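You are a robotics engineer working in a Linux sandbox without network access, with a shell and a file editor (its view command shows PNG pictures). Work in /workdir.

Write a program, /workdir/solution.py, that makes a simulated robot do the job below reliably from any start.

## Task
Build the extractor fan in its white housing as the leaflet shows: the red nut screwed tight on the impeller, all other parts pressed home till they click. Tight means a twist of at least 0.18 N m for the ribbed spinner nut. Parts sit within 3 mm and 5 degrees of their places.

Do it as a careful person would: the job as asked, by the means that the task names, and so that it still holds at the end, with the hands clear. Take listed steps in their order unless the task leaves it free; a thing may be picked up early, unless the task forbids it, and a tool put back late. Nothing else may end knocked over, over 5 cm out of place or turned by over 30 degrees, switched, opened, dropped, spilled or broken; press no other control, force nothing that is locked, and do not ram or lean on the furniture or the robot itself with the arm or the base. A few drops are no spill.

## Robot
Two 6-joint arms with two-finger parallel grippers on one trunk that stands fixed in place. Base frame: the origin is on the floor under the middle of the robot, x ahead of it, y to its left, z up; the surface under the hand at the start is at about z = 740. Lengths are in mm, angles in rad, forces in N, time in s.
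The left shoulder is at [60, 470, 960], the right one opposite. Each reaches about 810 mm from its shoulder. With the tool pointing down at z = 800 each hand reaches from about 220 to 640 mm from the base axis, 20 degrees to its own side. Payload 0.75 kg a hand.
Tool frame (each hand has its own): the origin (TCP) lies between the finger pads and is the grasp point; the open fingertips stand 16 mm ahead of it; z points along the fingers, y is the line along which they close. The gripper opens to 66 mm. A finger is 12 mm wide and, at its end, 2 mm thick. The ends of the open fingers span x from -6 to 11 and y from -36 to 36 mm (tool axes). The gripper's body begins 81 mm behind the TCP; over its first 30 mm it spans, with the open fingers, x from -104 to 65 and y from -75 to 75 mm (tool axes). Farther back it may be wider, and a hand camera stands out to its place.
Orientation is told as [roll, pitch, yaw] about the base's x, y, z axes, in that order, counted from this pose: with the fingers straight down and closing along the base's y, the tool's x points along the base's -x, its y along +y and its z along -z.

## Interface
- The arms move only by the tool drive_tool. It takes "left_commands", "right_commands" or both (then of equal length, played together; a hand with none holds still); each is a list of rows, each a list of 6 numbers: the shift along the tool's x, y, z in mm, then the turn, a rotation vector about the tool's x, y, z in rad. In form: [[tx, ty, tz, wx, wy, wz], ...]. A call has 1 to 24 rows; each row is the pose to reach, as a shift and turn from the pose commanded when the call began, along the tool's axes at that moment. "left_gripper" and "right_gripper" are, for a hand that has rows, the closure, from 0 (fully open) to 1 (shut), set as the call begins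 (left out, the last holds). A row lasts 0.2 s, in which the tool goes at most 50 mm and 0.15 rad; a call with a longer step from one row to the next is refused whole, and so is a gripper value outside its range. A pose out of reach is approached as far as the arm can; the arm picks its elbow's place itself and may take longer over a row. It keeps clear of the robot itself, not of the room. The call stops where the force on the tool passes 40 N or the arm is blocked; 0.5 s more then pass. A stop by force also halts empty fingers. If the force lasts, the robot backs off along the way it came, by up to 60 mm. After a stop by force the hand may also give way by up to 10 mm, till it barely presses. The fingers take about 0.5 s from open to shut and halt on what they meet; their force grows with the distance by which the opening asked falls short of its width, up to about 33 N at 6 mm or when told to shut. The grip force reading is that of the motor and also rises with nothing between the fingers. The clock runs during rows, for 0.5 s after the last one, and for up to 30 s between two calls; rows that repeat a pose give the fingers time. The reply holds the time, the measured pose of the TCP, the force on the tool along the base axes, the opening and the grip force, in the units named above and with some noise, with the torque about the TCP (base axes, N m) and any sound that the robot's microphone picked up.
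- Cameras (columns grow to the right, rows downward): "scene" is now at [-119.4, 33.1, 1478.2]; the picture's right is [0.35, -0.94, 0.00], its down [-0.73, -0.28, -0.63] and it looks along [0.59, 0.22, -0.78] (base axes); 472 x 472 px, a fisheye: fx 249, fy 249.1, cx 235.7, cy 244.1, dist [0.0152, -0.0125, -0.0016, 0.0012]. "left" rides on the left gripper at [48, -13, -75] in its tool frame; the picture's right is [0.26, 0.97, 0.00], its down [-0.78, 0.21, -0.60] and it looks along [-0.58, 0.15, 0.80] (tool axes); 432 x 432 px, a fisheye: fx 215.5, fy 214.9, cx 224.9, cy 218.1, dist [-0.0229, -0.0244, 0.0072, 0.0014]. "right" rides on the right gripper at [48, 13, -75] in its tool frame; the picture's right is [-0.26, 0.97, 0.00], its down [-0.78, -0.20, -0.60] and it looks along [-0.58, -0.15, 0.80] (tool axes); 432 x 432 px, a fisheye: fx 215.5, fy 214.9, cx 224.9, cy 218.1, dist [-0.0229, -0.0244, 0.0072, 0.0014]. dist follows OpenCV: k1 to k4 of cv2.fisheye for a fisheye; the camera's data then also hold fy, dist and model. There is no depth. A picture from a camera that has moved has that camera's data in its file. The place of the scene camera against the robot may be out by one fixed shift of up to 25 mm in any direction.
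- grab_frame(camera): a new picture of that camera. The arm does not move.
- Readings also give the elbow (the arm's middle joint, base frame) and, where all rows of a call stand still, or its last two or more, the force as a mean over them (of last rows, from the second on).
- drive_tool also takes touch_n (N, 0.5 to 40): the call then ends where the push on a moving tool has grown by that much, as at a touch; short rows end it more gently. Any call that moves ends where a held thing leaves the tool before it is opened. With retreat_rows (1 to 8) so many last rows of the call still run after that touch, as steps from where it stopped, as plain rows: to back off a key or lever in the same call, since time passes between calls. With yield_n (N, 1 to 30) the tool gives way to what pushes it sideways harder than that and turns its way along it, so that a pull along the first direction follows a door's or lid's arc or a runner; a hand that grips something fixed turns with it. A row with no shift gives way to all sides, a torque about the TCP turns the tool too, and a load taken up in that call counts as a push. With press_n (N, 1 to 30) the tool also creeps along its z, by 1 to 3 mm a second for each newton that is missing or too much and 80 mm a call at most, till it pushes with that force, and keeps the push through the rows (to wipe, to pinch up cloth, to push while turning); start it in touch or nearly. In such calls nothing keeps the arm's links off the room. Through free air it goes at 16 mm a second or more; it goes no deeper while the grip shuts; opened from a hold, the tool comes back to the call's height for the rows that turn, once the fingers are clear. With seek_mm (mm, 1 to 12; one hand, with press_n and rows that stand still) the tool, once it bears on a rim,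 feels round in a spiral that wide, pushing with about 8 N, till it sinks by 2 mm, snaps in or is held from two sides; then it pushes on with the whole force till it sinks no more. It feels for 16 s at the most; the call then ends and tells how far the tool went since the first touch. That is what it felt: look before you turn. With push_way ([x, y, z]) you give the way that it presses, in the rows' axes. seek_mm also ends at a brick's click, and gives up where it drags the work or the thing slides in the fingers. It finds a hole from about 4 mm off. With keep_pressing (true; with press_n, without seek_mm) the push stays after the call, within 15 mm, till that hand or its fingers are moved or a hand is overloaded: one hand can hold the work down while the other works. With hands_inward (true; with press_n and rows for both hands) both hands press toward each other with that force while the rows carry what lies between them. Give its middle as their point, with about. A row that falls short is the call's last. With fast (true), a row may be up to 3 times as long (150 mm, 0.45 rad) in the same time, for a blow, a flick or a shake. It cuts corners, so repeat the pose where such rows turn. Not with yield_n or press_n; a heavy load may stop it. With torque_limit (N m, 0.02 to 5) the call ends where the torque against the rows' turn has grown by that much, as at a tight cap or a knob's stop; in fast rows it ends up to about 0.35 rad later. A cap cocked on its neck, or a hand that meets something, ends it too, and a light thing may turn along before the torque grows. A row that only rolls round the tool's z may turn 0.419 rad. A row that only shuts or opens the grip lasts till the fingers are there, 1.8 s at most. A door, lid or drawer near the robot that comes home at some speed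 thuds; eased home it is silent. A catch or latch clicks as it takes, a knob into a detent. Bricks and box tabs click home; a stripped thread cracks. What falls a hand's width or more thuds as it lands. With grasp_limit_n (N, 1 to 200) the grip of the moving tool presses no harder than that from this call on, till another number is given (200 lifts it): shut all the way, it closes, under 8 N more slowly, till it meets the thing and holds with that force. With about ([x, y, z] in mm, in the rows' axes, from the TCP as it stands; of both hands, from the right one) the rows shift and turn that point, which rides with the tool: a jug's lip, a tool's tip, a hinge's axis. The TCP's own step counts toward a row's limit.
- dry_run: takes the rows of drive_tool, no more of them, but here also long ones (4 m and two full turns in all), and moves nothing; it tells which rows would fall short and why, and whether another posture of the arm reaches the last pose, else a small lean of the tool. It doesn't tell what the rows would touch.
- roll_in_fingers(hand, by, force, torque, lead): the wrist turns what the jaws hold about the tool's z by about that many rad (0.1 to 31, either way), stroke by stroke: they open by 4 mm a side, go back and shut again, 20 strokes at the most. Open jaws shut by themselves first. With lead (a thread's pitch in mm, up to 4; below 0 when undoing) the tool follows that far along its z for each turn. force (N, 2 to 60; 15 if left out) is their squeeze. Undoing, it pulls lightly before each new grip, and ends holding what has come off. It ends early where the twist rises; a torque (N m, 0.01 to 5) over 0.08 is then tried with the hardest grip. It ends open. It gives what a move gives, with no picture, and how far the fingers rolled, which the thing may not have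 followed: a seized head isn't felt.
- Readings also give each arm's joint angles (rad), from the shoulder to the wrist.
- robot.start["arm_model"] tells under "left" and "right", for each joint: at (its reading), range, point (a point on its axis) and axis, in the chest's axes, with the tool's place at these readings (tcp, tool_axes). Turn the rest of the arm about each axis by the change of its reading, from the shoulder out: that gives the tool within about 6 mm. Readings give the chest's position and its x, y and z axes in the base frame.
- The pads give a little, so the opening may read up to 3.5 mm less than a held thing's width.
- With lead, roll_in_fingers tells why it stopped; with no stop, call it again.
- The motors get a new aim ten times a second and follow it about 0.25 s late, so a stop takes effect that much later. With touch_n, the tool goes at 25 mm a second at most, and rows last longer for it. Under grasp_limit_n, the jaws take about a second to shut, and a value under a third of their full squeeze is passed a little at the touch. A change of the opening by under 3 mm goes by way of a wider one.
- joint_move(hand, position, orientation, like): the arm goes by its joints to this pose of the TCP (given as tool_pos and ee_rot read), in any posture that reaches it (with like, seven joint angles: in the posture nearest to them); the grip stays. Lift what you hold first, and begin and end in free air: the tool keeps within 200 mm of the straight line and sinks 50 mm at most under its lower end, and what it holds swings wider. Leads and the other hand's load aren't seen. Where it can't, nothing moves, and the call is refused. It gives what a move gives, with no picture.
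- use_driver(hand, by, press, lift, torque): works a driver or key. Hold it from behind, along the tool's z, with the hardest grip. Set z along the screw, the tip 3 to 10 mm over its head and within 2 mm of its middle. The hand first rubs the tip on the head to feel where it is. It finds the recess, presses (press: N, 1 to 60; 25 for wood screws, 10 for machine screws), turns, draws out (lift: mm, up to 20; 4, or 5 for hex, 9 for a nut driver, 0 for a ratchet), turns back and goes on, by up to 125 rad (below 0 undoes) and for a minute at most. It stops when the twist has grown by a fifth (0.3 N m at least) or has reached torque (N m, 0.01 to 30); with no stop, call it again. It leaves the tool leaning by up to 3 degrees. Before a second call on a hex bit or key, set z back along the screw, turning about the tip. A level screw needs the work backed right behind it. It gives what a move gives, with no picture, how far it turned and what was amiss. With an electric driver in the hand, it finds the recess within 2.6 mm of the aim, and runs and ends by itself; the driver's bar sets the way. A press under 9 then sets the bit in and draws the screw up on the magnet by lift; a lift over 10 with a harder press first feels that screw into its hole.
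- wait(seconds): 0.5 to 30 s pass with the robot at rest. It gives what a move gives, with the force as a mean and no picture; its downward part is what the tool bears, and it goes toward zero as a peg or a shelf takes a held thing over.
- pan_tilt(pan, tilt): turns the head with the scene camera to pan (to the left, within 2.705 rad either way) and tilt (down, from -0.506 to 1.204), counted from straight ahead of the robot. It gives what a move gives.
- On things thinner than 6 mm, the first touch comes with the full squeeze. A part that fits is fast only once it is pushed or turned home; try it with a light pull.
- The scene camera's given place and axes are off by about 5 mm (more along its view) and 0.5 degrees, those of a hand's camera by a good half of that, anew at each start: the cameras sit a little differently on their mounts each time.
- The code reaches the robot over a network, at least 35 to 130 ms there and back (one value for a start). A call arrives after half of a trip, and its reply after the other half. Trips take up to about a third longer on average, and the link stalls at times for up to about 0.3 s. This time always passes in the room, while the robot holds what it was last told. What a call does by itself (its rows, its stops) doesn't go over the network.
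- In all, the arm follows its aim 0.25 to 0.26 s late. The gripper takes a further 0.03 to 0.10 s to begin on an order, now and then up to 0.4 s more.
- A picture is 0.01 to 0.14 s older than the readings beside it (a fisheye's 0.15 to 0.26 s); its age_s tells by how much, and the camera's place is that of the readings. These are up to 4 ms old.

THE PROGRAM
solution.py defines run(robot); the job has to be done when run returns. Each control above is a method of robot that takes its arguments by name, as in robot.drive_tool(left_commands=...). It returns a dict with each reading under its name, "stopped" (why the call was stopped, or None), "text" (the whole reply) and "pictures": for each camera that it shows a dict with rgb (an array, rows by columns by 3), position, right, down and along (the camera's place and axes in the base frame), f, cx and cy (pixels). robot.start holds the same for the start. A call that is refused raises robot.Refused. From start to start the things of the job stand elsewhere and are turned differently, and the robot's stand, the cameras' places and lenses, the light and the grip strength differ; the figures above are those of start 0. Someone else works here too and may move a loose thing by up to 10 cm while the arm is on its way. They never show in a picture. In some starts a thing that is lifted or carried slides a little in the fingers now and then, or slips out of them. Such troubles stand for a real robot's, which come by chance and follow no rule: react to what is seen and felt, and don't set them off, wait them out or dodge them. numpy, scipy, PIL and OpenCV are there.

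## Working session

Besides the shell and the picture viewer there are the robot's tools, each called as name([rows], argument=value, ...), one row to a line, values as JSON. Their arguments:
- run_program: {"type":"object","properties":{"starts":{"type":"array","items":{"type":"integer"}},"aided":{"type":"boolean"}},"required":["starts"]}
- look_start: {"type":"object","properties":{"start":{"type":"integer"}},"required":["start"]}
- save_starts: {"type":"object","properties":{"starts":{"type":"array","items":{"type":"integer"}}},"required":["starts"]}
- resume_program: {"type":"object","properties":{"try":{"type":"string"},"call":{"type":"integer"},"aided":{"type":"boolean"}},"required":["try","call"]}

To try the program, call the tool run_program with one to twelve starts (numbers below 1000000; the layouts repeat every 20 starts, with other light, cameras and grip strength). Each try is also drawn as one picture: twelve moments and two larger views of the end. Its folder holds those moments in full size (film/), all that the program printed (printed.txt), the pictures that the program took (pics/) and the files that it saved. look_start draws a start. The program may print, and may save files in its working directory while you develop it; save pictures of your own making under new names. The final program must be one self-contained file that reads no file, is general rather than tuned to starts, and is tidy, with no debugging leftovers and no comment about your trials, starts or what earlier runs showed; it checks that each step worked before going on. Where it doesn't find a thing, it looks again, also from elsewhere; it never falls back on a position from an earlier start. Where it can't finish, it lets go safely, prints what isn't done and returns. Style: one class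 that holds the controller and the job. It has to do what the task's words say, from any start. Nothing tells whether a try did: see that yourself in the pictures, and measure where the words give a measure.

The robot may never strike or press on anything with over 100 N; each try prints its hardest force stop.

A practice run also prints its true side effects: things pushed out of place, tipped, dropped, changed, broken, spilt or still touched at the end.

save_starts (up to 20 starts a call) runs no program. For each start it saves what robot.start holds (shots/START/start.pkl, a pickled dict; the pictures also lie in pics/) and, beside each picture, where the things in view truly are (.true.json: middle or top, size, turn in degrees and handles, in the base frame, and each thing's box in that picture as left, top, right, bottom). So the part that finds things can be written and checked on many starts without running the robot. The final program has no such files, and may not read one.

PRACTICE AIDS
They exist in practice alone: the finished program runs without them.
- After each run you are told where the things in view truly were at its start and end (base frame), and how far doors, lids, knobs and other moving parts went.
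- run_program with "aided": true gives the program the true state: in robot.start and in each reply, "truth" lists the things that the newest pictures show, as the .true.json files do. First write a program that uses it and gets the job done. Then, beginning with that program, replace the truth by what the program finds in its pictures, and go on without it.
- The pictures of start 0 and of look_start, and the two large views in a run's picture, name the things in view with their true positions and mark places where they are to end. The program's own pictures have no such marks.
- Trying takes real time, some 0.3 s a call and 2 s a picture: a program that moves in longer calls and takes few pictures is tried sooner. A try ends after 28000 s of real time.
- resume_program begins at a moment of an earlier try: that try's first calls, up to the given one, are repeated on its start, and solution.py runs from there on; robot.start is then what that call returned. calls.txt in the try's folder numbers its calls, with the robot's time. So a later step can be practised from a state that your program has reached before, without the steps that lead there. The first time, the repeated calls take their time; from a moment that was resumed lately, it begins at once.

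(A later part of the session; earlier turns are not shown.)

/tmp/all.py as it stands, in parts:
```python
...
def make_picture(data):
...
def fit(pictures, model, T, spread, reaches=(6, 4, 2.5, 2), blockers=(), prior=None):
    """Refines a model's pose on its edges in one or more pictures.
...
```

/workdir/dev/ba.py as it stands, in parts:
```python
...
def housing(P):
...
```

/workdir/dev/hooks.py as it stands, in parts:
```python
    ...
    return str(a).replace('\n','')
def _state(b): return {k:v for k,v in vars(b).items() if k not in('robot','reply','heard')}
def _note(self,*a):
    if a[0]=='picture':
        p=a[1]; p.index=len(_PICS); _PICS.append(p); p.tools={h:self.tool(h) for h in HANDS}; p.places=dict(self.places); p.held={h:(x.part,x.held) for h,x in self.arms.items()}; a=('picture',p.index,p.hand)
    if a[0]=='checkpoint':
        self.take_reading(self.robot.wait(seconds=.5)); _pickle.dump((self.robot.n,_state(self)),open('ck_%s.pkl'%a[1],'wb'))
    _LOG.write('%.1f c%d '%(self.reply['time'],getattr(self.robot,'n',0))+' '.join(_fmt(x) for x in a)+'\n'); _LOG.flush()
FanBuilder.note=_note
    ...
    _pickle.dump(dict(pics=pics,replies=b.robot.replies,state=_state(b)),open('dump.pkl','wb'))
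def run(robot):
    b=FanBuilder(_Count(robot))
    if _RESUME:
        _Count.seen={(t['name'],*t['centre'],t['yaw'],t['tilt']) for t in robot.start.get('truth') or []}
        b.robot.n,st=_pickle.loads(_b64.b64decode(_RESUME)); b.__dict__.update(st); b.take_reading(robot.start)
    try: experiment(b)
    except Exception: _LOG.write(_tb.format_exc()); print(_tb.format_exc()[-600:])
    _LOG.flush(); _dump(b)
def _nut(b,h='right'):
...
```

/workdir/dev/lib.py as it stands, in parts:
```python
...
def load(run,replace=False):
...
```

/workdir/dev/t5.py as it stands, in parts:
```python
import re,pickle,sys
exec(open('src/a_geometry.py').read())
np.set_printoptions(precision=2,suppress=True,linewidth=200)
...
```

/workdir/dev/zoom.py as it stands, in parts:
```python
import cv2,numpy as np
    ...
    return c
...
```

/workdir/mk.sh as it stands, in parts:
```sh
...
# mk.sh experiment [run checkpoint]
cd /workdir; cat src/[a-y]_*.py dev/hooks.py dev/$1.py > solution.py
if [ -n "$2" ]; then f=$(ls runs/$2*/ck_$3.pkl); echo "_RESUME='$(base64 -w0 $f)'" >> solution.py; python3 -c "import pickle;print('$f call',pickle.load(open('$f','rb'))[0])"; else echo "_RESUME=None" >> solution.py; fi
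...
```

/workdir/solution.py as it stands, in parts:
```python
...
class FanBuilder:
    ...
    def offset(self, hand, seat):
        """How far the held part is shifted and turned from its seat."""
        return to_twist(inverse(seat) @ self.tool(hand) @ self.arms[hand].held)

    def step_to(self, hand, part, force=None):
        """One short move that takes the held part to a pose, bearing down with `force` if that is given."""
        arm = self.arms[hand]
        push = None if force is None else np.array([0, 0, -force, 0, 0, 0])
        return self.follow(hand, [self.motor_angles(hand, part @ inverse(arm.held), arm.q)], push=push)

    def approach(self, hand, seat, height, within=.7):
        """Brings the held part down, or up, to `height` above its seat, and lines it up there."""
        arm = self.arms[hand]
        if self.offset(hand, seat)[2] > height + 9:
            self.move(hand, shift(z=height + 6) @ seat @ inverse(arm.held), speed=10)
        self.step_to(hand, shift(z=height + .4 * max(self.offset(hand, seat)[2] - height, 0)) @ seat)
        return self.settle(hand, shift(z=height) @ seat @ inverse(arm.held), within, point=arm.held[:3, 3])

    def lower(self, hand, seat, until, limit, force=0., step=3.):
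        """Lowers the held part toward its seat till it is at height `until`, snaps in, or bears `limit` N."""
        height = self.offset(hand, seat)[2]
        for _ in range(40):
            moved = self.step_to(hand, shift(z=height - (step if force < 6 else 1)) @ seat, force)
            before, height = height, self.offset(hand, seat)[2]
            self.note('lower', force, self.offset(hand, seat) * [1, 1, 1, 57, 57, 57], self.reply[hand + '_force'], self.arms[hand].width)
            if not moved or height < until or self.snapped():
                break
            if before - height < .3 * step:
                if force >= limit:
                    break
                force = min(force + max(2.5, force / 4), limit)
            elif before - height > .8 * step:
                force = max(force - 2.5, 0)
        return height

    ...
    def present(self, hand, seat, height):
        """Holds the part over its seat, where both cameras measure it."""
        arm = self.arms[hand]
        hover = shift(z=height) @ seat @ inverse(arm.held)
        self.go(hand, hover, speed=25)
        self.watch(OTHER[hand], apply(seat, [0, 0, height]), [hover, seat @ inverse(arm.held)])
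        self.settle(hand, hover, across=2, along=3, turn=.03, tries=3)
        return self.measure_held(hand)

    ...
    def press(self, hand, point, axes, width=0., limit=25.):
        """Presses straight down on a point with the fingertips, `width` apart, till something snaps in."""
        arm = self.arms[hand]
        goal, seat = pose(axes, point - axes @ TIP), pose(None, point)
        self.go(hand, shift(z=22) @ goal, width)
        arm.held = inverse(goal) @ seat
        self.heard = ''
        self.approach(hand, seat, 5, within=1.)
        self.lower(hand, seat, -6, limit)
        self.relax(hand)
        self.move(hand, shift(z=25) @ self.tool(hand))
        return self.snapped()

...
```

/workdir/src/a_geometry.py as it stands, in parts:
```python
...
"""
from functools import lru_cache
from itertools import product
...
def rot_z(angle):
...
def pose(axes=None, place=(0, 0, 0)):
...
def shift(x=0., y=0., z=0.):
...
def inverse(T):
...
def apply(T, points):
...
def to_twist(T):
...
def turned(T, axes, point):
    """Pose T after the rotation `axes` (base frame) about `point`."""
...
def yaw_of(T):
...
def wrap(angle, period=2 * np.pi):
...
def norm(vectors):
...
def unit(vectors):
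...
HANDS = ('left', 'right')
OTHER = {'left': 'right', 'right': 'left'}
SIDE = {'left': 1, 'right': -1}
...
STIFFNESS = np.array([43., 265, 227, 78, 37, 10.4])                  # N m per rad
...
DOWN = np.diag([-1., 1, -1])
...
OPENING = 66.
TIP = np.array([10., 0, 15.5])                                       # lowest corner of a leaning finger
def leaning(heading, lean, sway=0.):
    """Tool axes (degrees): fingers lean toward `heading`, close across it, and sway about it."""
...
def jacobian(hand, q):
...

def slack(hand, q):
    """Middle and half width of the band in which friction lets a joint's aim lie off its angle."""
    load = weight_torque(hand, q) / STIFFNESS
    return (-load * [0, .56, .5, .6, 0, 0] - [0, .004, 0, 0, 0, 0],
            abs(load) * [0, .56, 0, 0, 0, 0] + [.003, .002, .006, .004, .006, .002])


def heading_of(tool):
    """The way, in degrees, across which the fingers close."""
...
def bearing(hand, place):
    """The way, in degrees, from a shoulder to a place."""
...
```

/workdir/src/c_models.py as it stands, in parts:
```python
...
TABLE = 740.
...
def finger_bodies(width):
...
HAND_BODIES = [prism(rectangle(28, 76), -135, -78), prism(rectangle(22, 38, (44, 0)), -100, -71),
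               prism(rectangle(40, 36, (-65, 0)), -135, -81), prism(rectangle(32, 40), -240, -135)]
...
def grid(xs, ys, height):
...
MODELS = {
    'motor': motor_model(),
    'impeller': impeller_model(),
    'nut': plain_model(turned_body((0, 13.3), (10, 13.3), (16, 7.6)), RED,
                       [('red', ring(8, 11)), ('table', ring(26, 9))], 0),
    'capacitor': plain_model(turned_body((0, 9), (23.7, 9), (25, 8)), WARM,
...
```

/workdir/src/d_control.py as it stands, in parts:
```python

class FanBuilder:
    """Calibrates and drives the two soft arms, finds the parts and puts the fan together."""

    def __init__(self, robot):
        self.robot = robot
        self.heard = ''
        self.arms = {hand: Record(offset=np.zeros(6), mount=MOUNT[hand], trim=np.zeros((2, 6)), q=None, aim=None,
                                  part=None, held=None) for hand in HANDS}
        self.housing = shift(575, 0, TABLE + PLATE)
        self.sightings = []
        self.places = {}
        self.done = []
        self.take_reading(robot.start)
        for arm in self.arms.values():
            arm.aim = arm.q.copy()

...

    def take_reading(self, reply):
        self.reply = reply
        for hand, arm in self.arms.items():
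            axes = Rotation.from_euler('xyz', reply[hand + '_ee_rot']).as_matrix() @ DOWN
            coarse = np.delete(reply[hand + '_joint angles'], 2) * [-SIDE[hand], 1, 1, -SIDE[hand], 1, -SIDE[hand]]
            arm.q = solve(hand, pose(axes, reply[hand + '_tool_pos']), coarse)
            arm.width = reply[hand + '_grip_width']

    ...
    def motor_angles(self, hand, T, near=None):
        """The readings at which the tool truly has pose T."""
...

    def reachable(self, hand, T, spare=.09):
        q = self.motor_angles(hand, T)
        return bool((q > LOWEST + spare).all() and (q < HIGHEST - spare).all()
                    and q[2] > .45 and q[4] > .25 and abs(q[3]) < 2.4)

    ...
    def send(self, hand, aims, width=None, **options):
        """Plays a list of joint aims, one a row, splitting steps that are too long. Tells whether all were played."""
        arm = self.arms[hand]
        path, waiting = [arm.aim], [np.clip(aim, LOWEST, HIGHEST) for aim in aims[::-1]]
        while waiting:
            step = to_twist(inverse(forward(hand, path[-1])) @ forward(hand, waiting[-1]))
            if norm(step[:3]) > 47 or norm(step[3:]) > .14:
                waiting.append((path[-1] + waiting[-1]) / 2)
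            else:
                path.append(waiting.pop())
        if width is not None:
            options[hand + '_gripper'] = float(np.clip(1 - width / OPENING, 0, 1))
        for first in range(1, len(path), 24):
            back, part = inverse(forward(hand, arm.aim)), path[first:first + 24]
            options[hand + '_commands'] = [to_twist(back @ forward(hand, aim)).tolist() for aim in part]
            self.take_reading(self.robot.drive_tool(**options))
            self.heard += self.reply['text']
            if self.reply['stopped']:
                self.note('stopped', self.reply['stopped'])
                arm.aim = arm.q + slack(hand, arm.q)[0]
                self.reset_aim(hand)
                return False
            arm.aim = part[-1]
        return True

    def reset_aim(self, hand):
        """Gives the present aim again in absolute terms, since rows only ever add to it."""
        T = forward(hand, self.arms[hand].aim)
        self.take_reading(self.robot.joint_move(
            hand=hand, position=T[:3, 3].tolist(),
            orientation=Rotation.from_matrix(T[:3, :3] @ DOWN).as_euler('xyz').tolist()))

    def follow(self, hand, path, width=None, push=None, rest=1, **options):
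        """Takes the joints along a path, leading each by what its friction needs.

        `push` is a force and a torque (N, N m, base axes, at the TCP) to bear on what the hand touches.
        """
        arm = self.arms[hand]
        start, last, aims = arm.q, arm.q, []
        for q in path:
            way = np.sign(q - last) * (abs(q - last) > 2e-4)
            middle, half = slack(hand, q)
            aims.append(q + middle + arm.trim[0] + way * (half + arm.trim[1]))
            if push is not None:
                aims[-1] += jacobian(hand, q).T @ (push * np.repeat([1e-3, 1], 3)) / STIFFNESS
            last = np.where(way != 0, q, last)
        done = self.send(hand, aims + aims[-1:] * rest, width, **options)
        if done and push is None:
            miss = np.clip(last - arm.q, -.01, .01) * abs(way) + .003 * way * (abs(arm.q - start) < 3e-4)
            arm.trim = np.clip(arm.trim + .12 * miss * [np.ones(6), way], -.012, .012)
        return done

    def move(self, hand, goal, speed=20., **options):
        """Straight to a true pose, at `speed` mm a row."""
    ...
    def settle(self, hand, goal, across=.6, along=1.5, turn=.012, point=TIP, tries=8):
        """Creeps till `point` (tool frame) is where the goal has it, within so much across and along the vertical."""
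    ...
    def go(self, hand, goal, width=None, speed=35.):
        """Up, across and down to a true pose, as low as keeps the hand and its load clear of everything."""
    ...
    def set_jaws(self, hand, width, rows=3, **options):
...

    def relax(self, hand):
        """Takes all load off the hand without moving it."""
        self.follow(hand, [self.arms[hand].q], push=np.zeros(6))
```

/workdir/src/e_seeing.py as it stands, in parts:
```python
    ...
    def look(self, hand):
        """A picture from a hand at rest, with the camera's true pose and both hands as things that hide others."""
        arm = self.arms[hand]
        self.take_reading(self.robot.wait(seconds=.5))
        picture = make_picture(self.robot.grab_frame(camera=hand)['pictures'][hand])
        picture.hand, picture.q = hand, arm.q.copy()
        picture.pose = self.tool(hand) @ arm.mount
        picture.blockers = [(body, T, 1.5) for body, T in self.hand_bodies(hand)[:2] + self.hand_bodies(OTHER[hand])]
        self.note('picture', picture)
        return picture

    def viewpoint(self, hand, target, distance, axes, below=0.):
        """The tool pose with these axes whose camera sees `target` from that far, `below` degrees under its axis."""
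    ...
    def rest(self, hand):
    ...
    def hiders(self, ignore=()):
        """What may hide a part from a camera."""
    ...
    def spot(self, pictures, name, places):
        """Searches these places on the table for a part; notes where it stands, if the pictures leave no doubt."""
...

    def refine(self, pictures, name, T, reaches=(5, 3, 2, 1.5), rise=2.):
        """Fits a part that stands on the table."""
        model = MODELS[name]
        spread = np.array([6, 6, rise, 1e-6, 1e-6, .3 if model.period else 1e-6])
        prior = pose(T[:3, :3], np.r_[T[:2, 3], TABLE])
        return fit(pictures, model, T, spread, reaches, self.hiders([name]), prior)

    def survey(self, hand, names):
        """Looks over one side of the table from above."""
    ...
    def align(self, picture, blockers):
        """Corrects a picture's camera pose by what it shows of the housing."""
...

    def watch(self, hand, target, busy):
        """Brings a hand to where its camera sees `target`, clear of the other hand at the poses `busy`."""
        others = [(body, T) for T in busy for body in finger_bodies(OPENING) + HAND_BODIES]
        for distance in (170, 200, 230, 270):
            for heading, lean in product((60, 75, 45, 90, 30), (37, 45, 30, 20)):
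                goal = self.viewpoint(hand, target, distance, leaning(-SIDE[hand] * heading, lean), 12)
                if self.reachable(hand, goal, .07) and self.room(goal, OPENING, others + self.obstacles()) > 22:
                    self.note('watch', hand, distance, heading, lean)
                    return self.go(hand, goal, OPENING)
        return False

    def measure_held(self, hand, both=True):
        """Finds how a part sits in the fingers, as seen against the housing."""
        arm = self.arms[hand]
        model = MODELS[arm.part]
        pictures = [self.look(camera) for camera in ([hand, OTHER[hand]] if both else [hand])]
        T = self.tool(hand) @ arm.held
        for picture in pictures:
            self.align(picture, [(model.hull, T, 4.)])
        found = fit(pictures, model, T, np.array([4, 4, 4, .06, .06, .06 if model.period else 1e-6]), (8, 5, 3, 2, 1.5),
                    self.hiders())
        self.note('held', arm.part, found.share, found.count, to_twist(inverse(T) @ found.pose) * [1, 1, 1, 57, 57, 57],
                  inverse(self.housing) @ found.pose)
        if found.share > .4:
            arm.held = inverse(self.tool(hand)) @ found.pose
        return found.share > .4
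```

```bash
cd /workdir && python3 - <<'E'
p='src/d_control.py'; s=open(p).read()
s=s.replace('''
class FanBuilder:
''','''
class Setback(Exception):
    """A step went wrong in a way that a fresh attempt may mend."""


class FanBuilder:
''')
s=s.replace("        self.heard = ''\n","        self.sounds = []\n")
s=s.replace('''    def take_reading(self, reply):
        self.reply = reply
''','''    def call(self, control, **arguments):
        """Uses one of the robot's controls, and notes what was heard and where the arms are."""
        reply = getattr(self.robot, control)(**arguments)
        for line in reply['text'].splitlines():
            if line.startswith('heard'):
                self.sounds += re.findall('snap|click|pop|crack|thud', line)
        if control != 'grab_frame':
            self.take_reading(reply)
        return reply

    def take_reading(self, reply):
        self.reply = reply
''')
s=s.replace('''            self.take_reading(self.robot.drive_tool(**options))
            self.heard += self.reply['text']
            if self.reply['stopped']:
                self.note('stopped', self.reply['stopped'])
                arm.aim = arm.q + slack(hand, arm.q)[0]
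                self.reset_aim(hand)
                return False
            arm.aim = part[-1]
        return True
''','''            stopped = self.call('drive_tool', **options)['stopped']
            arm.aim = arm.q + slack(hand, arm.q)[0] if stopped else part[-1]
            if stopped:
                self.reset_aim(hand)
            if arm.part and width is None and arm.width < arm.gripped / 2:
                name, arm.part = arm.part, None
                raise Setback(f'the {name} slipped out of the fingers')
            if stopped:
                return False
        return True
''')
s=s.replace('''        self.take_reading(self.robot.joint_move(
            hand=hand, position=T[:3, 3].tolist(),
            orientation=Rotation.from_matrix(T[:3, :3] @ DOWN).as_euler('xyz').tolist()))
''','''        self.call('joint_move', hand=hand, position=T[:3, 3].tolist(),
                  orientation=Rotation.from_matrix(T[:3, :3] @ DOWN).as_euler('xyz').tolist())
''')
s=s.replace("part=None, held=None)","part=None, held=None, gripped=0.)")
s=s.replace('''    def relax(self, hand):
        """Takes all load off the hand without moving it."""
        self.follow(hand, [self.arms[hand].q], push=np.zeros(6))
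''','''    def bear(self, hand, force=0., **options):
        """Stays in place and bears down with `force`; with none, all load is off the hand."""
        return self.follow(hand, [self.arms[hand].q], force=force, **options)
''')
s=s.replace("push=None, rest=1, **options","force=None, rest=1, **options")
s=s.replace('''        `push` is a force and a torque (N, N m, base axes, at the TCP) to bear on what the hand touches.
''','''        With `force` the hand also bears down by so many N on what it touches.
''')
s=s.replace('''            if push is not None:
                aims[-1] += jacobian(hand, q).T @ (push * np.repeat([1e-3, 1], 3)) / STIFFNESS
''','''            if force:
                aims[-1] -= 1e-3 * force * jacobian(hand, q)[2] / STIFFNESS
''')
s=s.replace("if done and push is None:","if done and force is None:")
open(p,'w').write(s)
p='src/a_geometry.py'; s=open(p).read()
s=s.replace("from functools import lru_cache","import re\nfrom functools import lru_cache").replace("\n\n\n\ndef slack","\n\n\ndef slack")
open(p,'w').write(s)
p='src/e_seeing.py'; s=open(p).read()
s=s.replace("        self.take_reading(self.robot.wait(seconds=.5))\n","        self.call('wait', seconds=.5)\n")
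s=s.replace("make_picture(self.robot.grab_frame(camera=hand)['pictures'][hand])","make_picture(self.call('grab_frame', camera=hand)['pictures'][hand])")
a=s.index("    def watch(self")
s=s[:a]+'''    def watch(self, hand, target, busy):
        """Brings a hand to where its camera sees `target`, clear of the other hand at the poses `busy`."""
        worker = self.arms[OTHER[hand]]
        others = [(body, T) for T in busy for body in finger_bodies(OPENING) + HAND_BODIES] + self.obstacles()
        others += [(MODELS[worker.part].hull, T @ worker.held) for T in busy if worker.part]
        for distance in (170, 200, 230, 270):
            for heading, lean in product((60, 75, 45, 90, 30), (37, 45, 30, 20)):
                goal = self.viewpoint(hand, target, distance, leaning(-SIDE[hand] * heading, lean), 12)
                if self.reachable(hand, goal, .07) and self.room(goal, OPENING, others) > 22:
                    self.note('watch', hand, distance, heading, lean)
                    self.go(hand, goal, OPENING)
                    return self.bear(hand)
        self.rest(hand)

    def measure(self, name, T, cameras, spread):
        """Fits a part near pose T in new pictures, as seen against the housing; None if it isn't there."""
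        model = MODELS[name]
        pictures = [self.look(camera) for camera in cameras]
        for picture in pictures:
            self.align(picture, [(model.hull, T, 4.)] + self.hiders([name]))
        spread = np.array(spread) * [1, 1, 1, 1, 1, model.period > 0]
        found = fit(pictures, model, T, spread, (8, 5, 3, 2, 1.5), self.hiders([name]))
        self.note('measure', name, found.share, found.count, to_twist(inverse(T) @ found.pose) * [1, 1, 1, 57, 57, 57],
                  inverse(self.housing) @ found.pose)
        return found.pose if found.share > .4 and found.count > 12 else None

    def measure_held(self, hand):
        """Finds how a part sits in the fingers."""
        arm = self.arms[hand]
        self.bear(hand)
        found = self.measure(arm.part, self.tool(hand) @ arm.held, [OTHER[hand], hand], [4, 4, 4, .06, .06, .06])
        if found is not None:
            arm.held = inverse(self.tool(hand)) @ found
        return found is not None
'''
s=s.replace('''(5, 3, 2, 1.5),
                    blockers + self.hiders())''','''(5, 3, 2, 1.5), blockers)''')
open(p,'w').write(s)
p='dev/hooks.py'; s=open(p).read()
s=s.replace("not in('robot','reply','heard')","not in('robot','reply')").replace("self.take_reading(self.robot.wait(seconds=.5)); _pickle","self.call('wait',seconds=.5); _pickle")
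s=s.replace("def run(robot):","def run(robot):")
open(p,'w').write(s)
E
cat > src/f_handling.py <<'E'

    # ------------------------------------------------------------ picking up and putting down

    def plan_grip(self, hand, name):
        """The best grip on a part where it stands: the tool's pose, the opening, and the part's pose in the jaws."""
        job, place = JOBS[name], self.places[name]
        obstacles, toward = self.obstacles([name]), bearing(hand, place[:3, 3])
        if MODELS[name].period == np.pi:
            square = toward + wrap(np.degrees(yaw_of(place)) - toward, 180)
            headings = [(square + turn, abs(turn) / 3) for turn in (0, -8, 8, -16, 16, -24, 24)]
        else:
            headings = [(toward + turn, abs(turn) / 25) for turn in (0, -15, 15, -30, 30, -50, 50, -70, 70)]
        options = []
        for (heading, cost), (rank, lean), spare in product(headings, enumerate(job.leans), (34, 18)):
            part = pose(rot_z(np.radians(heading)), place[:3, 3]) if MODELS[name].period == np.pi else place
            axes, width = leaning(heading, lean), min(job.across + spare, OPENING)
            goal = pose(axes, place[:3, 3] + rot_z(np.radians(heading)) @ job.corner - axes @ TIP)
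            if self.reachable(hand, goal, .06):
                room = min(self.room(goal, width, obstacles), 9)
                options.append((cost + rank - spare / 10 - 4 * room, room, goal, width, inverse(goal) @ part))
        _, room, goal, width, held = min(options, key=lambda option: option[0], default=(0, -9, 0, 0, 0))
        if room < -2:
            raise Setback(f'the {name} stands where the hand cannot take it')
        return Record(goal=goal, width=width, held=held, room=room)

    def pick(self, hand, name):
        """Goes to a part, making sure on the way that it is still there, and grips it."""
        arm, job = self.arms[hand], JOBS[name]
        for _ in range(6):
            if name not in self.places and not self.survey(hand, [name]):
                continue
            first = self.plan_grip(hand, name)
            self.go(hand, shift(z=70) @ first.goal, OPENING)
            pictures = [self.look(hand)]
            around = grid(np.arange(-120, 121, 3.), np.arange(-120, 121, 3.), 0) + [*self.places[name][:2, 3], TABLE]
            if not self.spot(pictures, name, around):
                del self.places[name]
                continue
            grip = self.plan_grip(hand, name)
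            if norm(grip.goal[:3, 3] - first.goal[:3, 3]) > 25:
                continue
            relative = inverse(self.places[name]) @ grip.goal
            for height in (30, 6):
                self.move(hand, shift(z=height) @ self.places[name] @ relative, width=grip.width)
                pictures.append(self.look(hand))
                found = self.refine(pictures, name, self.places[name])
                self.note('near', name, found.share, found.count, self.refine(pictures[-1:], name, found.pose).share, found.pose)
                self.places[name] = found.pose
            self.settle(hand, self.places[name] @ relative, across=1., along=1., turn=.02)
            self.bear(hand, width=job.across + 10, rest=0)
            self.set_jaws(hand, 0, 3, grasp_limit_n=200)
            self.note('gripped', name, arm.width, grip.room)
            if abs(arm.width - job.across + 2) < 3:
                gripped = self.places.pop(name) @ relative @ grip.held
                arm.part, arm.gripped, arm.held = name, arm.width, inverse(self.tool(hand)) @ gripped
                arm.held[1, 3] = grip.held[1, 3]
                return
            self.set_jaws(hand, grip.width)
        raise Setback(f'the {name} could not be picked up')

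    def release(self, hand):
        """Lets go of the held part where it is, and lifts the hand off it."""
        arm = self.arms[hand]
        self.bear(hand)
        name, arm.part = arm.part, None
        self.places[name] = self.tool(hand) @ arm.held
        self.set_jaws(hand, min(JOBS[name].across + 16, OPENING))
        self.move(hand, shift(z=35) @ self.tool(hand))

    def put_down(self, hand, place):
        """Stands the held part on the table."""
        self.go(hand, shift(z=25) @ place @ inverse(self.arms[hand].held), speed=25)
        self.approach(hand, place, 5, within=2.)
        self.lower(hand, place, -4, 2., step=2.)
        self.release(hand)

    # ------------------------------------------------------------ putting in

    def offset(self, hand, seat):
        """How far the held part is shifted and turned from its seat."""
        return to_twist(inverse(seat) @ self.tool(hand) @ self.arms[hand].held)

    def step_to(self, hand, part, force=None):
        """One short move that takes the held part to a pose, bearing down with `force` if that is given."""
        arm = self.arms[hand]
        return self.follow(hand, [self.motor_angles(hand, part @ inverse(arm.held), arm.q)], force=force)

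    def approach(self, hand, seat, height, within=.7, turn=.012):
        """Brings the held part down, or up, to `height` above its seat, and lines it up there."""
        arm = self.arms[hand]
        if self.offset(hand, seat)[2] > height + 9:
            self.move(hand, shift(z=height + 6) @ seat @ inverse(arm.held), speed=10)
        self.step_to(hand, shift(z=height + .4 * max(self.offset(hand, seat)[2] - height, 0)) @ seat)
        return self.settle(hand, shift(z=height) @ seat @ inverse(arm.held), within, turn=turn, point=arm.held[:3, 3])

    def lower(self, hand, seat, until, limit, force=0., step=3.):
        """Lowers the held part toward its seat till it is at height `until`, snaps in, or bears `limit` N."""
        height, heard = self.offset(hand, seat)[2], len(self.sounds)
        for _ in range(40):
            moved = self.step_to(hand, shift(z=height - (step if force < 6 else 1)) @ seat, force)
            before, height = height, self.offset(hand, seat)[2]
            self.note('lower', force, self.offset(hand, seat) * [1, 1, 1, 57, 57, 57], self.arms[hand].width)
            if not moved or height < until or self.snapped(heard):
                break
            if before - height < .3 * step:
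                if force >= limit:
                    break
                force = min(force + max(2.5, force / 4), limit)
            elif before - height > .8 * step:
                force = max(force - 2.5, 0)
        return height

    def snapped(self, since):
        """Whether a catch has taken, and not let go again, since so many sounds had been heard."""
        return [sound for sound in self.sounds[since:] if sound != 'thud'][-1:] in (['snap'], ['click'])

    def seat_for(self, hand, name):
        """The held part's place in the fan; a round one is turned so that the arm reaches it best."""
        seat = self.housing @ shift(*JOBS[name].seat)
        if MODELS[name].period == np.pi:
            return seat
        tool = self.tool(hand)
        turn = np.radians(bearing(hand, seat[:3, 3]) - heading_of(tool))
        return pose(rot_z(yaw_of(tool @ self.arms[hand].held) + turn), seat[:3, 3])

    def present(self, hand, seat):
        """Holds the part over its seat, where both cameras measure it."""
        arm = self.arms[hand]
        height = JOBS[arm.part].hover
        hover = shift(z=height) @ seat @ inverse(arm.held)
        self.watch(OTHER[hand], apply(seat, [0, 0, height]), [hover, seat @ inverse(arm.held)])
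        self.go(hand, hover, speed=25)
        self.settle(hand, hover, across=2, along=3, turn=.03, tries=3)
        if not self.measure_held(hand):
            raise Setback(f'the {arm.part} was not seen in the fingers')

    def insert(self, hand, seat, limit):
        """Feels the held part past the rim of its seat and pushes it on with up to `limit` N."""
        rim, heard = JOBS[self.arms[hand].part].rim, len(self.sounds)
        for aside in ((0, 0), (0, 0), (1.5, 0), (-1.5, 0), (0, 1.5), (0, -1.5)):
            self.approach(hand, seat @ shift(*aside), rim + 3)
            if self.lower(hand, seat @ shift(*aside), rim - 4, 5.) < rim - 4 or self.snapped(heard):
                if not self.snapped(heard):
                    self.lower(hand, seat, -6, limit)
                return
        raise Setback(f'the {self.arms[hand].part} did not go into its seat')

    def press(self, hand, point, axes, width=0., limit=22.):
        """Presses straight down on a point with the fingertips, `width` apart, till something snaps in."""
        arm, heard = self.arms[hand], len(self.sounds)
        goal, seat = pose(axes, point - axes @ TIP), pose(None, point)
        self.go(hand, shift(z=22) @ goal, width)
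        arm.held = inverse(goal) @ seat
        self.approach(hand, seat, 5, within=1.)
        self.lower(hand, seat, -6, limit)
        self.bear(hand)
        self.move(hand, shift(z=25) @ self.tool(hand))
        return self.snapped(heard)
E
cat > src/g_job.py <<'E'

    # ------------------------------------------------------------ the nut

    def nut_grip(self, hand, axis, turn):
        """The tool pose around the nut on the shaft, `turn` degrees off the arm's own direction."""
        axes = leaning(bearing(hand, axis) + turn, 50)
        return pose(axes, axis + 3 * unit(axes[:, 2] * [1, 1, 0]) - axes @ TIP)

    def arc(self, hand, axis, degrees, rise=0.):
        """A path that turns the hand about a vertical line."""
        start, path = self.tool(hand), [self.arms[hand].q]
        for part in np.linspace(0, 1, int(abs(degrees) / 5.5) + 2)[1:]:
            T = shift(z=rise * part) @ turned(start, rot_z(np.radians(degrees * part)), axis)
            path.append(self.motor_angles(hand, T, path[-1]))
        return path[1:]

    def stroke(self, hand, height, torque=None):
        """Turns the nut on by one stroke, lightly or, with `torque`, firmly. Tells whether that twist was reached."""
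        first, last = (-6, -36) if torque else (32, -32)
        axis = apply(self.housing @ shift(*JOBS['nut'].seat), [0, 0, height + 2])
        goal, tool = self.nut_grip(hand, axis, first), self.tool(hand)
        self.follow(hand, self.arc(hand, axis, heading_of(goal) - heading_of(tool), (goal - tool)[2, 3]))
        self.settle(hand, goal, 1.2, 1.2, .02 if torque else .04, tries=4)
        self.bear(hand, 1., width=0, grasp_limit_n=7.5)
        if torque:
            self.bear(hand, 4.)
            self.set_jaws(hand, 0, 2, grasp_limit_n=200)
        self.follow(hand, self.arc(hand, axis, last - first), force=4. if torque else 2.,
                    **({'torque_limit': torque} if torque else {}))
        reached = abs(heading_of(self.tool(hand)) - bearing(hand, axis) - last) > 0 and 'torque' in self.stop
        self.note('stroke', torque, reached, self.arms[hand].width, apply(self.tool(hand), TIP) - axis)
        self.set_jaws(hand, 34, 1)
        return reached

    def nut_height(self, height):
        """How far the nut on the shaft still stands off the impeller."""
        seat = self.housing @ shift(*JOBS['nut'].seat)
        found = self.measure('nut', seat @ shift(z=height), HANDS, [2, 2, 3, .02, .02, 0])
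        if found is None or norm((found - seat)[:2, 3]) > 3:
            self.places.pop('nut', None)
            raise Setback('the nut is not on the shaft')
        self.places['nut'] = found
        return (found - seat)[2, 3]

    def fit_nut(self, name):
        hand, heard = JOBS[name].hand, len(self.sounds)
        self.pick(hand, name)
        seat = self.seat_for(hand, name)
        self.present(hand, seat)
        self.set_jaws(hand, 0, 3, grasp_limit_n=1.5)
        self.measure_held(hand)
        self.approach(hand, seat, 13, .5)
        for _ in range(2):
            self.lower(hand, seat, 6.5, 0, step=1.5)
        self.arms[hand].part = None
        self.set_jaws(hand, 34, 2)
        height = self.nut_height(8.)
        self.note('checkpoint', 'nuton')
        for _ in range(20):
            strokes = int(np.clip(height / .25, 1, 6))
            for count in range(strokes):
                self.stroke(hand, height - .2 * count)
            before, height = height, self.nut_height(height - .2 * strokes)
            if height < .4 or (height < 1.5 and before - height < .05 * strokes):
                break
        self.note('checkpoint', 'nutdown')
        stops = 0
        for _ in range(24):
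            stops += self.stroke(hand, 0., .15 if stops < 2 else .35) or stops >= 2
            self.note('nut', _nut(self))
            if stops == 5:
                break
        self.nut_height(0.)
        self.move(hand, shift(z=35) @ self.tool(hand))

    # ------------------------------------------------------------ the job

    def fit_part(self, name):
        job, heard = JOBS[name], len(self.sounds)
        hand = job.hand
        if name == 'capacitor':
            self.pick('right', name)
            tool = self.tool('right')
            place = np.array([400, 20, TABLE])
            turn = np.radians(bearing('right', place) - heading_of(tool))
            self.rest('left')
            self.put_down('right', pose(rot_z(yaw_of(tool @ self.arms['right'].held) + turn), place))
            self.rest('right')
        self.pick(hand, name)
        seat = self.seat_for(hand, name)
        self.present(hand, seat)
        self.note('checkpoint', name + 'over')
        self.insert(hand, seat, job.limit)
        self.release(hand)
        self.places[name] = seat
        self.measure(name, seat, HANDS, [3, 3, 3, .05, .05, .05])
        self.note('RESULT', name, self.snapped(heard))
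E
python3 - <<'E'
p='/workdir/src/c_models.py'; s=open(p).read()
s=s.rstrip('\n')+'''


def job(hand, across, corner, leans, seat, hover, rim, limit):
    """How a part is handled.

    It is `across` wide between the jaws, which take it at one of `leans` with the fingers' lowest corner at `corner`
    (ahead, left, above its foot). It is measured `hover` above its `seat` on the housing, first meets that `rim` above
    it, and is pushed with up to `limit` N while held.
    """
    return Record(hand=hand, across=across, corner=np.array(corner, float), leans=leans, seat=seat, hover=hover,
                  rim=rim, limit=limit)


JOBS = {
    'motor': job('left', 8, (3, 0, 48), (42, 46), (0, 0, -55), 62, 13, 13),
    'impeller': job('left', 27.2, (3, 0, 18), (42, 46), (0, 0, -17), 50, 35, 5),
    'nut': job('right', 26.6, (3, 0, 2.5), (50,), (0, 0, 9), 22, 8, 0),
    'capacitor': job('left', 18, (3, 0, 12), (42, 35, 48), (0, 72.2, 0), 20, 7, 13),
    'timer': job('right', 16, (3, 0, 12), (42, 35, 46, 50, 54), (0, -72.2, 0), 20, 7, 13),
    'switch': job('right', 28, (2, 0, 11.5), (42, 35, 46, 50, 54), (-72.1, 0, 0), 20, 7, 13),
    'cover': job('right', 36.4, (3, -74.9, 30), (40, 35, 45), (0, 0, 0), 40, 13, 13)}

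'''
open(p,'w').write(s)
p='/workdir/src/d_control.py'; s=open(p).read()
s=s.replace("""            stopped = self.call('drive_tool', **options)['stopped']
""","""            stopped = self.stop = self.call('drive_tool', **options)['stopped'] or ''
""").replace("        self.sounds = []\n","        self.sounds = []\n        self.stop = ''\n")
open(p,'w').write(s)
p='/workdir/src/g_job.py'; s=open(p).read()
s=s.replace("abs(heading_of(self.tool(hand)) - bearing(hand, axis) - last) > 0 and 'torque' in self.stop","'torque' in self.stop")
open(p,'w').write(s)
E
cat dev/t7.py | head -20
```

```text
import json,glob,numpy as np
for s in range(20):
    T={}
    for f in glob.glob(f'shots/{s}/pics/*.true.json'):
        for t in json.load(open(f))['things']: T[(t['name'],tuple(t['centre']))]=t
    o=[]
    for key,sh in (('motor',1),('impeller',1),('nut',-1),('capac',-1),('timer',-1),('switch',-1),('cover',-1),('stand',1)):
        L=[t for (n,c),t in T.items() if key in n]
        if key=='stand':
            L=sorted([t for (n,c),t in T.items() if 'grille' in n],key=lambda t:t['centre'][0])[-1:]
        if not L: o.append(' '*20); continue
        t=L[0]; c=t['centre']; d=np.hypot(c[0]-60,c[1]-470*sh)
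        o.append(('%3d,%4d y%3d d%3d'%(c[0],c[1],t['yaw']+90,d)) if key not in('motor','impeller','nut','capac') else '%3d,%4d d%3d'%(c[0],c[1],d))
    print('%2d'%s,' | '.join(x.strip().ljust(13) for x in o))
```

```bash
cd /workdir/dev && cat > t11.py <<'E'
from lib import *
import time
def layout(s):
    T={}
    for f in glob.glob(f'/workdir/shots/{s}/pics/*.true.json'):
        for t in json.load(open(f))['things']: T[t['name']]=t
    out={}
    for key in ('motor','impeller','nut','capacitor','timer','switch','cover'):
        for n,t in T.items():
            if key in n: out[key]=pose(rot_z(np.radians(t['yaw']+90)),[*t['centre'][:2],TABLE])
    return out
if __name__=='__main__':
  b=FanBuilder.__new__(FanBuilder); b.arms={h:Record(offset=np.zeros(6)) for h in HANDS}; b.housing=shift(578,0,805)
  for s in range(20):
    b.places=layout(s); o=[]; t=time.time()
    for name in ('motor','impeller','nut','capacitor','timer','switch','cover'):
        if name not in b.places: o.append(' '*17); continue
        h='right' if name=='capacitor' else JOBS[name].hand
        try:
            g=b.plan_grip(h,name); lean=np.degrees(np.arccos(-g.goal[2,2]))
            ref=np.degrees(yaw_of(b.places[name])) if MODELS[name].period==np.pi else bearing(h,g.goal[:3,3])
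            o.append('%s l%2.0f h%+3.0f w%2d r%2.0f'%(name[0],lean,heading_of(g.goal)-ref,g.width,g.room))
        except Setback: o.append(name[0]+' ---------------')
        del b.places[name]
    print('%2d'%s,'|'.join(o),'%.1f'%(time.time()-t))
E
python3 t11.py
```

```text
 0 m l42 h-15 w42 r 9|i l42 h-15 w61 r 9|n l50 h+30 w60 r 8|c l42 h+70 w52 r 9|t l35 h +0 w50 r 9|s l35 h +0 w62 r 9|c l40 h +0 w66 r 9 0.2
 1 m l42 h-30 w42 r 9|i l42 h-15 w61 r 9|n l50 h+30 w60 r 8|c l42 h+15 w52 r 9|t l42 h -0 w50 r 9|s l42 h -0 w62 r 9|c l40 h +0 w66 r 9 0.2
 2 m l42 h-30 w42 r 9|i l42 h-15 w61 r 9|n l50 h+30 w60 r 8|                 |t l42 h +0 w50 r 9|s l35 h +0 w62 r 9|c l35 h +0 w66 r 9 0.2
 3 m l42 h-15 w42 r 9|i l42 h-30 w61 r 9|n l50 h-50 w60 r 8|c l42 h-15 w52 r 9|t l42 h +8 w50 r 9|s l42 h +0 w62 r 9|c l40 h +0 w66 r 9 0.2
 4 m l42 h-15 w42 r 9|i l42 h-30 w61 r 9|n l50 h-50 w60 r 8|c l42 h-30 w52 r 9|t l35 h -8 w50 r 9|s l35 h+24 w62 r 8|c l45 h -8 w66 r 9 0.2
 5 m l42 h+50 w42 r 9|i l42 h-30 w61 r 9|n l50 h-50 w60 r 8|                 |t l46 h -0 w50 r 9|                 |c l45 h +0 w66 r 9 0.1
 6 m l42 h-30 w42 r 9|i l42 h-15 w61 r 9|n l50 h-30 w60 r 8|c l42 h-15 w52 r 9|t l35 h -8 w50 r 2|s l42 h +0 w62 r 9|c l45 h -0 w66 r 9 0.2
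 7 m l42 h-30 w42 r 9|i l42 h-15 w61 r 9|n l50 h-50 w60 r 8|c l42 h+30 w52 r 9|t l35 h +8 w50 r 3|s l35 h +8 w62 r 8|c l45 h +0 w66 r 9 0.2
 8 m l42 h-15 w42 r 9|i l42 h-30 w61 r 9|n l50 h-30 w60 r 8|c l42 h-30 w52 r 9|t l42 h +0 w50 r 9|s l54 h+24 w62 r 9|c l40 h-16 w66 r 9 0.2
 9 m l42 h-30 w42 r 9|i l42 h-15 w61 r 9|n l50 h-30 w60 r 8|c l42 h-15 w52 r 9|t l42 h +0 w50 r 9|s l42 h +0 w62 r 9|c l35 h -0 w66 r 9 0.2
10 m l42 h-30 w42 r 9|i l42 h-15 w61 r 9|n l50 h+15 w60 r 8|c l42 h-30 w52 r 9|t l50 h+24 w34 r 5|s l35 h +8 w62 r 8|c l40 h +0 w66 r 9 0.2
11 m l42 h-15 w42 r 9|i l42 h-15 w61 r 9|n l50 h+50 w60 r 8|c l42 h+50 w52 r 9|t l46 h+24 w50 r 9|s l35 h -0 w62 r 8|c l40 h -0 w66 r 9 0.2
12 m l42 h-30 w42 r 9|i l42 h-15 w61 r 9|n l50 h-30 w60 r 8|c l42 h-30 w52 r 9|t l35 h +0 w50 r 9|s l35 h -0 w62 r 9|c l45 h -0 w66 r 9 0.2
13 m l42 h-30 w42 r 9|i l42 h-30 w61 r 9|n l50 h-50 w60 r 8|c l42 h+30 w52 r 9|t l42 h -0 w50 r 9|s l35 h -0 w62 r 8|c l45 h -0 w66 r 9 0.2
14 m l42 h-30 w42 r 9|i l42 h +0 w61 r 9|n l50 h-30 w60 r 8|c l42 h-15 w52 r 9|t l42 h +0 w50 r 9|s l42 h +0 w62 r 9|c l40 h +0 w66 r 9 0.2
15 m l42 h-30 w42 r 9|i l42 h-15 w61 r 9|n l50 h+50 w44 r 5|c l42 h-30 w52 r 9|t l42 h +8 w50 r 9|s l35 h +8 w62 r 9|c l40 h +0 w66 r 9 0.2
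16 m l42 h-15 w42 r 9|i l42 h-30 w61 r 9|n l50 h-50 w60 r 8|c l42 h+30 w52 r 9|t l46 h +0 w50 r 9|s l35 h -8 w62 r 5|c l45 h -8 w66 r 9 0.2
17 m l42 h-30 w42 r 9|i l42 h-15 w61 r 9|n l50 h-50 w60 r 8|c l42 h-15 w52 r 9|t l42 h +0 w50 r 9|s ---------------|c l45 h -0 w66 r 9 0.2
18 m l42 h-30 w42 r 9|i l42 h-15 w61 r 9|n l50 h+30 w60 r 8|c l42 h+30 w52 r 9|t l42 h +0 w50 r 9|s l50 h -8 w62 r 9|c l40 h -8 w66 r 9 0.2
19 m l42 h-30 w42 r 9|i l42 h-15 w61 r 9|n l50 h+50 w60 r 8|c l42 h-30 w52 r 9|t l42 h -0 w50 r 9|s l46 h -0 w62 r 9|c l40 h +8 w66 r 9 0.2
```

```bash
cd /workdir && python3 - <<'E'
p='src/f_handling.py'; s=open(p).read()
a=s.index("    def plan_grip"); b=s.index("    def release")
s=s[:a]+'''    def plan_grip(self, hand, name, fitting=True):
        """The best grip on a part where it stands, and with `fitting` one that serves at its seat too; or None."""
        job, place = JOBS[name], self.places[name]
        obstacles, toward = self.obstacles([name]), bearing(hand, place[:3, 3])
        square = MODELS[name].period == np.pi
        if square:
            along = toward + wrap(np.degrees(yaw_of(place)) - toward, 180)
            headings = [(along + turn, abs(turn) / 3) for turn in range(-24, 25, 6)]
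        else:
            headings = [(toward + turn, abs(turn) / 25) for turn in range(-70, 71, 10)]
        options = []
        for (heading, cost), (rank, lean), spare in product(headings, enumerate(job.leans), (34, 18)):
            part = pose(rot_z(np.radians(heading)), place[:3, 3])
            goal = pose(leaning(heading, lean), apply(part, job.corner) - leaning(heading, lean) @ TIP)
            if self.reachable(hand, goal, .06):
                grip = Record(goal=goal, width=min(job.across + spare, OPENING),
                              held=inverse(goal) @ (part if square else place))
                room = self.room(goal, grip.width, obstacles)
                if room > 0:
                    options.append((cost + rank - spare / 10 - 4 * min(room, 9), grip))
        return next((grip for _, grip in sorted(options, key=lambda option: option[0])
                     if not fitting or self.seat_for(hand, name, grip.held) is not None), None)

    def pose_for(self, hand, name, held, place, ignore=()):
        """A held part's pose at a place, turned so that the arm reaches it best and has room there; or None."""
        upright = pose(held[:3, :3].T)
        for turn in (0, 12, -12, 24, -24, 40, -40):
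            T = pose(rot_z(np.radians(bearing(hand, place) + turn - heading_of(upright))), place)
            if self.suits(hand, name, T @ inverse(held), ignore):
                return T

    def suits(self, hand, name, tool, ignore=()):
        """Whether the hand reaches this pose easily and can let go of the part there."""
        obstacles = self.obstacles([name, 'motor', 'impeller', *ignore])
        return (self.reachable(hand, tool, bend=.3) and self.reachable(hand, shift(z=30) @ tool)
                and self.room(tool, min(JOBS[name].across + 16, OPENING), obstacles) > 1)

    def seat_for(self, hand, name, held):
        """A held part's pose in the fan, or None if the hand can't put it there with this grip."""
        seat = self.housing @ shift(*JOBS[name].seat)
        if MODELS[name].period != np.pi:
            return self.pose_for(hand, name, held, seat[:3, 3], ['housing'] * (JOBS[name].seat[2] < 0))
        if self.suits(hand, name, seat @ inverse(held)):
            return seat

    def pick(self, hand, name, fitting=True):
        """Goes to a part, making sure on the way that it is still there, and grips it."""
        arm, job = self.arms[hand], JOBS[name]
        for _ in range(4):
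            first = self.plan_grip(hand, name, fitting)
            if not first:
                break
            self.go(hand, shift(z=70) @ first.goal, OPENING)
            pictures = [self.look(hand)]
            around = grid(np.arange(-120, 121, 3.), np.arange(-120, 121, 3.), 0) + [*self.places[name][:2, 3], TABLE]
            if not self.spot(pictures, name, around):
                del self.places[name]
                break
            grip = self.plan_grip(hand, name, fitting)
            if not grip or norm(grip.goal[:3, 3] - first.goal[:3, 3]) > 25:
                continue
            relative = inverse(self.places[name]) @ grip.goal
            self.go(hand, shift(z=30) @ grip.goal, grip.width)
            for height in (6, 0):
                pictures.append(self.look(hand))
                found = self.refine(pictures, name, self.places[name])
                self.note('near', name, found.share, found.count, self.refine(pictures[-1:], name, found.pose).share, found.pose)
                self.places[name] = found.pose
                if height:
                    self.move(hand, shift(z=height) @ found.pose @ relative)
            self.settle(hand, self.places[name] @ relative, across=1., along=1., turn=.02)
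            self.bear(hand, width=job.across + 10, rest=0)
            self.set_jaws(hand, 0, 3, grasp_limit_n=200)
            self.note('gripped', name, arm.width)
            if abs(arm.width - job.across + 2) < 3:
                gripped = self.places.pop(name) @ relative @ grip.held
                arm.part, arm.gripped, arm.held = name, arm.width, inverse(self.tool(hand)) @ gripped
                arm.held[1, 3] = grip.held[1, 3]
                return
            self.set_jaws(hand, grip.width)
        raise Setback(f'the {name} could not be picked up')

    def fetch(self, name):
        """Takes a part in the hand that fits it, by way of a handier place if need be. Gives its seat."""
        hand = JOBS[name].hand
        if not self.plan_grip(hand, name):
            helper = next((helper for helper in (hand, OTHER[hand]) if self.plan_grip(helper, name, False)), None)
            if not helper:
                raise Setback(f'the {name} stands where no hand can take it')
            self.rest(OTHER[helper])
            self.pick(helper, name, False)
            self.put_down(helper)
            self.rest(helper)
        self.pick(hand, name)
        return self.seat_for(hand, name, self.arms[hand].held)

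'''+s[b:]
a=s.index("    def put_down"); b=s.index("    # ------------------------------------------------------------ putting in")
s=s[:a]+'''    def put_down(self, hand):
        """Stands the held part on a free spot that both hands reach."""
        arm = self.arms[hand]
        size = norm(MODELS[arm.part].hull.corners[:, :2]).max()
        spots = grid((400, 370, 430), (0, 40, -40, 80, -80, 140 * SIDE[hand]), TABLE)
        places = (self.pose_for(hand, arm.part, arm.held, spot) for spot in spots
                  if min(distance(body, T, spot[None] + [0, 0, 10]) for body, T in self.obstacles()) > size + 40)
        place = next((place for place in places if place is not None), None)
        if place is None:
            raise Setback(f'there is no room to put the {arm.part} down')
        self.go(hand, shift(z=25) @ place @ inverse(arm.held), speed=25)
        self.approach(hand, place, 5, within=2.)
        self.lower(hand, place, -4, 2., step=2.)
        self.release(hand)

'''+s[b:]
a=s.index("    def seat_for(self, hand, name):"); b=s.index("    def present")
s=s[:a]+s[b:]
open(p,'w').write(s)
p='src/d_control.py'; s=open(p).read()
s=s.replace("def reachable(self, hand, T, spare=.09):","def reachable(self, hand, T, spare=.09, bend=.25):").replace("q[4] > .25","q[4] > bend")
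open(p,'w').write(s)
p='src/c_models.py'; s=open(p).read()
s=s.replace("(42, 35, 46, 50, 54)","(42, 35, 46, 50, 54, 58, 62)").replace("(42, 35, 48)","(42, 35, 48, 54)")
open(p,'w').write(s)
p='src/g_job.py'; s=open(p).read()
s=s.replace("""        self.pick(hand, name)
        seat = self.seat_for(hand, name)
        self.present(hand, seat)
        self.set_jaws""","""        seat = self.fetch(name)
        self.present(hand, seat)
        self.set_jaws""")
a=s.index("        if name == 'capacitor':"); b=s.index("        self.present(hand, seat)\n        self.note('checkpoint', name")
s=s[:a]+"        seat = self.fetch(name)\n"+s[b:]
open(p,'w').write(s)
p='dev/t11.py'; s=open(p).read()
s=s.replace("""        h='right' if name=='capacitor' else JOBS[name].hand
        try:
            g=b.plan_grip(h,name); lean""","""        h=JOBS[name].hand; g=b.plan_grip(h,name); tag=name[0]
        if not g: h='right'; g=b.plan_grip(h,name,False); tag='*'
        try:
            if not g: raise Setback
            g.room=b.room(g.goal,g.width,b.obstacles([name])); lean""").replace("%(name[0],lean","%(tag,lean").replace("        del b.places[name]","        b.places[name]=b.housing@shift(*JOBS[name].seat)")
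open(p,'w').write(s)
E
cd dev; python3 t11.py
```

```text
 0 m l42 h-20 w42 r53|i l42 h-20 w61 r23|n l50 h-20 w60 r 8|* l42 h+70 w52 r10|t l35 h +0 w50 r10|s l35 h +0 w62 r14|c l40 h +0 w66 r35 0.6
 1 m l42 h-20 w42 r41|i l42 h-10 w61 r23|n l50 h+30 w60 r 8|* l42 h+20 w52 r17|t l42 h -0 w50 r10|s l42 h -0 w62 r17|c l40 h +0 w66 r35 0.5
 2 m l42 h-20 w42 r49|i l42 h-10 w61 r23|n l50 h+20 w60 r 8|                 |t l42 h +0 w50 r12|s l35 h +0 w62 r17|c l35 h +0 w66 r35 0.3
 3 m l42 h-20 w42 r53|i l42 h-20 w61 r23|n l50 h-50 w60 r 8|* l42 h-20 w52 r17|t l42 h +6 w50 r17|s l42 h +0 w62 r17|c l40 h +0 w66 r35 0.5
 4 m l42 h-20 w42 r53|i l42 h-20 w61 r23|n l50 h-50 w60 r 8|* l42 h-20 w52 r17|t l35 h -6 w50 r17|s l35 h+24 w62 r 8|c l40 h-18 w66 r35 0.4
 5 m l42 h+40 w42 r10|i l42 h-20 w61 r23|n l50 h-50 w60 r 8|                 |t l46 h -0 w50 r10|                 |c l40 h -6 w66 r35 0.2
 6 m l42 h-20 w42 r46|i l42 h-20 w61 r23|n l50 h-30 w60 r 8|* l42 h+20 w52 r11|t l35 h -6 w50 r 2|s l42 h +0 w62 r13|c l40 h -6 w66 r35 0.5
 7 m l42 h-20 w42 r10|i l42 h-20 w61 r23|n l50 h-40 w60 r 8|* l42 h-20 w52 r10|t l35 h -0 w50 r 2|s l35 h +6 w62 r 8|c l40 h -6 w66 r35 0.5
 8 m l42 h-20 w42 r45|i l42 h-20 w61 r23|n l50 h-30 w60 r 8|* l42 h-20 w52 r17|t l42 h +0 w50 r17|s l54 h+24 w62 r10|c l35 h-12 w66 r35 0.4
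 9 m l42 h-20 w42 r17|i l42 h-20 w61 r23|n l50 h-30 w60 r 8|* l42 h-20 w52 r17|t l42 h +0 w50 r 9|s l42 h +0 w62 r13|c l35 h -0 w66 r35 0.5
10 m l42 h-20 w42 r41|i l42 h-20 w61 r23|n l50 h+20 w60 r 8|* l42 h-20 w52 r14|t l50 h+24 w34 r 5|s l35 h +6 w62 r 8|c l40 h +0 w66 r35 0.4
11 m l42 h-20 w42 r53|i l42 h-20 w61 r23|n l50 h+40 w60 r 8|* l42 h+40 w52 r11|t l50 h+18 w50 r11|s l35 h -0 w62 r 8|c l40 h -0 w66 r35 0.5
12 m l42 h-20 w42 r53|i l42 h-20 w61 r23|n l50 h-30 w60 r 8|* l42 h-20 w52 r17|t l35 h +0 w50 r 9|s l35 h -0 w62 r17|c l40 h -6 w66 r35 0.5
13 m l42 h-20 w42 r34|i l42 h-20 w61 r23|n l50 h-40 w60 r 8|* l42 h+20 w52 r15|t l42 h -0 w50 r17|s l35 h -0 w62 r 8|c l40 h -6 w66 r35 0.5
14 m l42 h-20 w42 r53|i l42 h +0 w61 r23|n l50 h-30 w60 r 8|* l42 h-20 w52 r17|t l42 h +0 w50 r16|s l42 h +0 w62 r11|c l40 h +0 w66 r35 0.5
15 m l42 h-20 w42 r53|i l42 h-20 w61 r23|n l50 h+40 w60 r 6|* l42 h-20 w52 r13|t l42 h +6 w50 r17|s l35 h +6 w62 r17|c l40 h +0 w66 r35 0.4
16 m l42 h-20 w42 r48|i l42 h-20 w61 r23|n l50 h-40 w60 r 8|* l42 h+30 w52 r 9|t l46 h +0 w50 r17|s l35 h -6 w62 r 5|c l40 h-12 w66 r35 0.5
17 m l42 h-20 w42 r38|i l42 h-10 w61 r23|n l50 h-50 w60 r 8|* l42 h-20 w52 r17|t l42 h +0 w50 r11|s ---------------|c l40 h -6 w66 r35 0.4
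18 m l42 h-20 w42 r42|i l42 h-20 w61 r23|n l50 h+20 w60 r 8|* l42 h-20 w52 r11|t l42 h +0 w50 r11|s l50 h -6 w62 r17|c l40 h -6 w66 r35 0.4
19 m l42 h-20 w42 r52|i l42 h-20 w61 r23|n l50 h+50 w60 r 8|* l42 h-20 w52 r17|t l42 h -0 w50 r11|s l46 h -0 w62 r17|c l40 h +6 w66 r35 0.5
```

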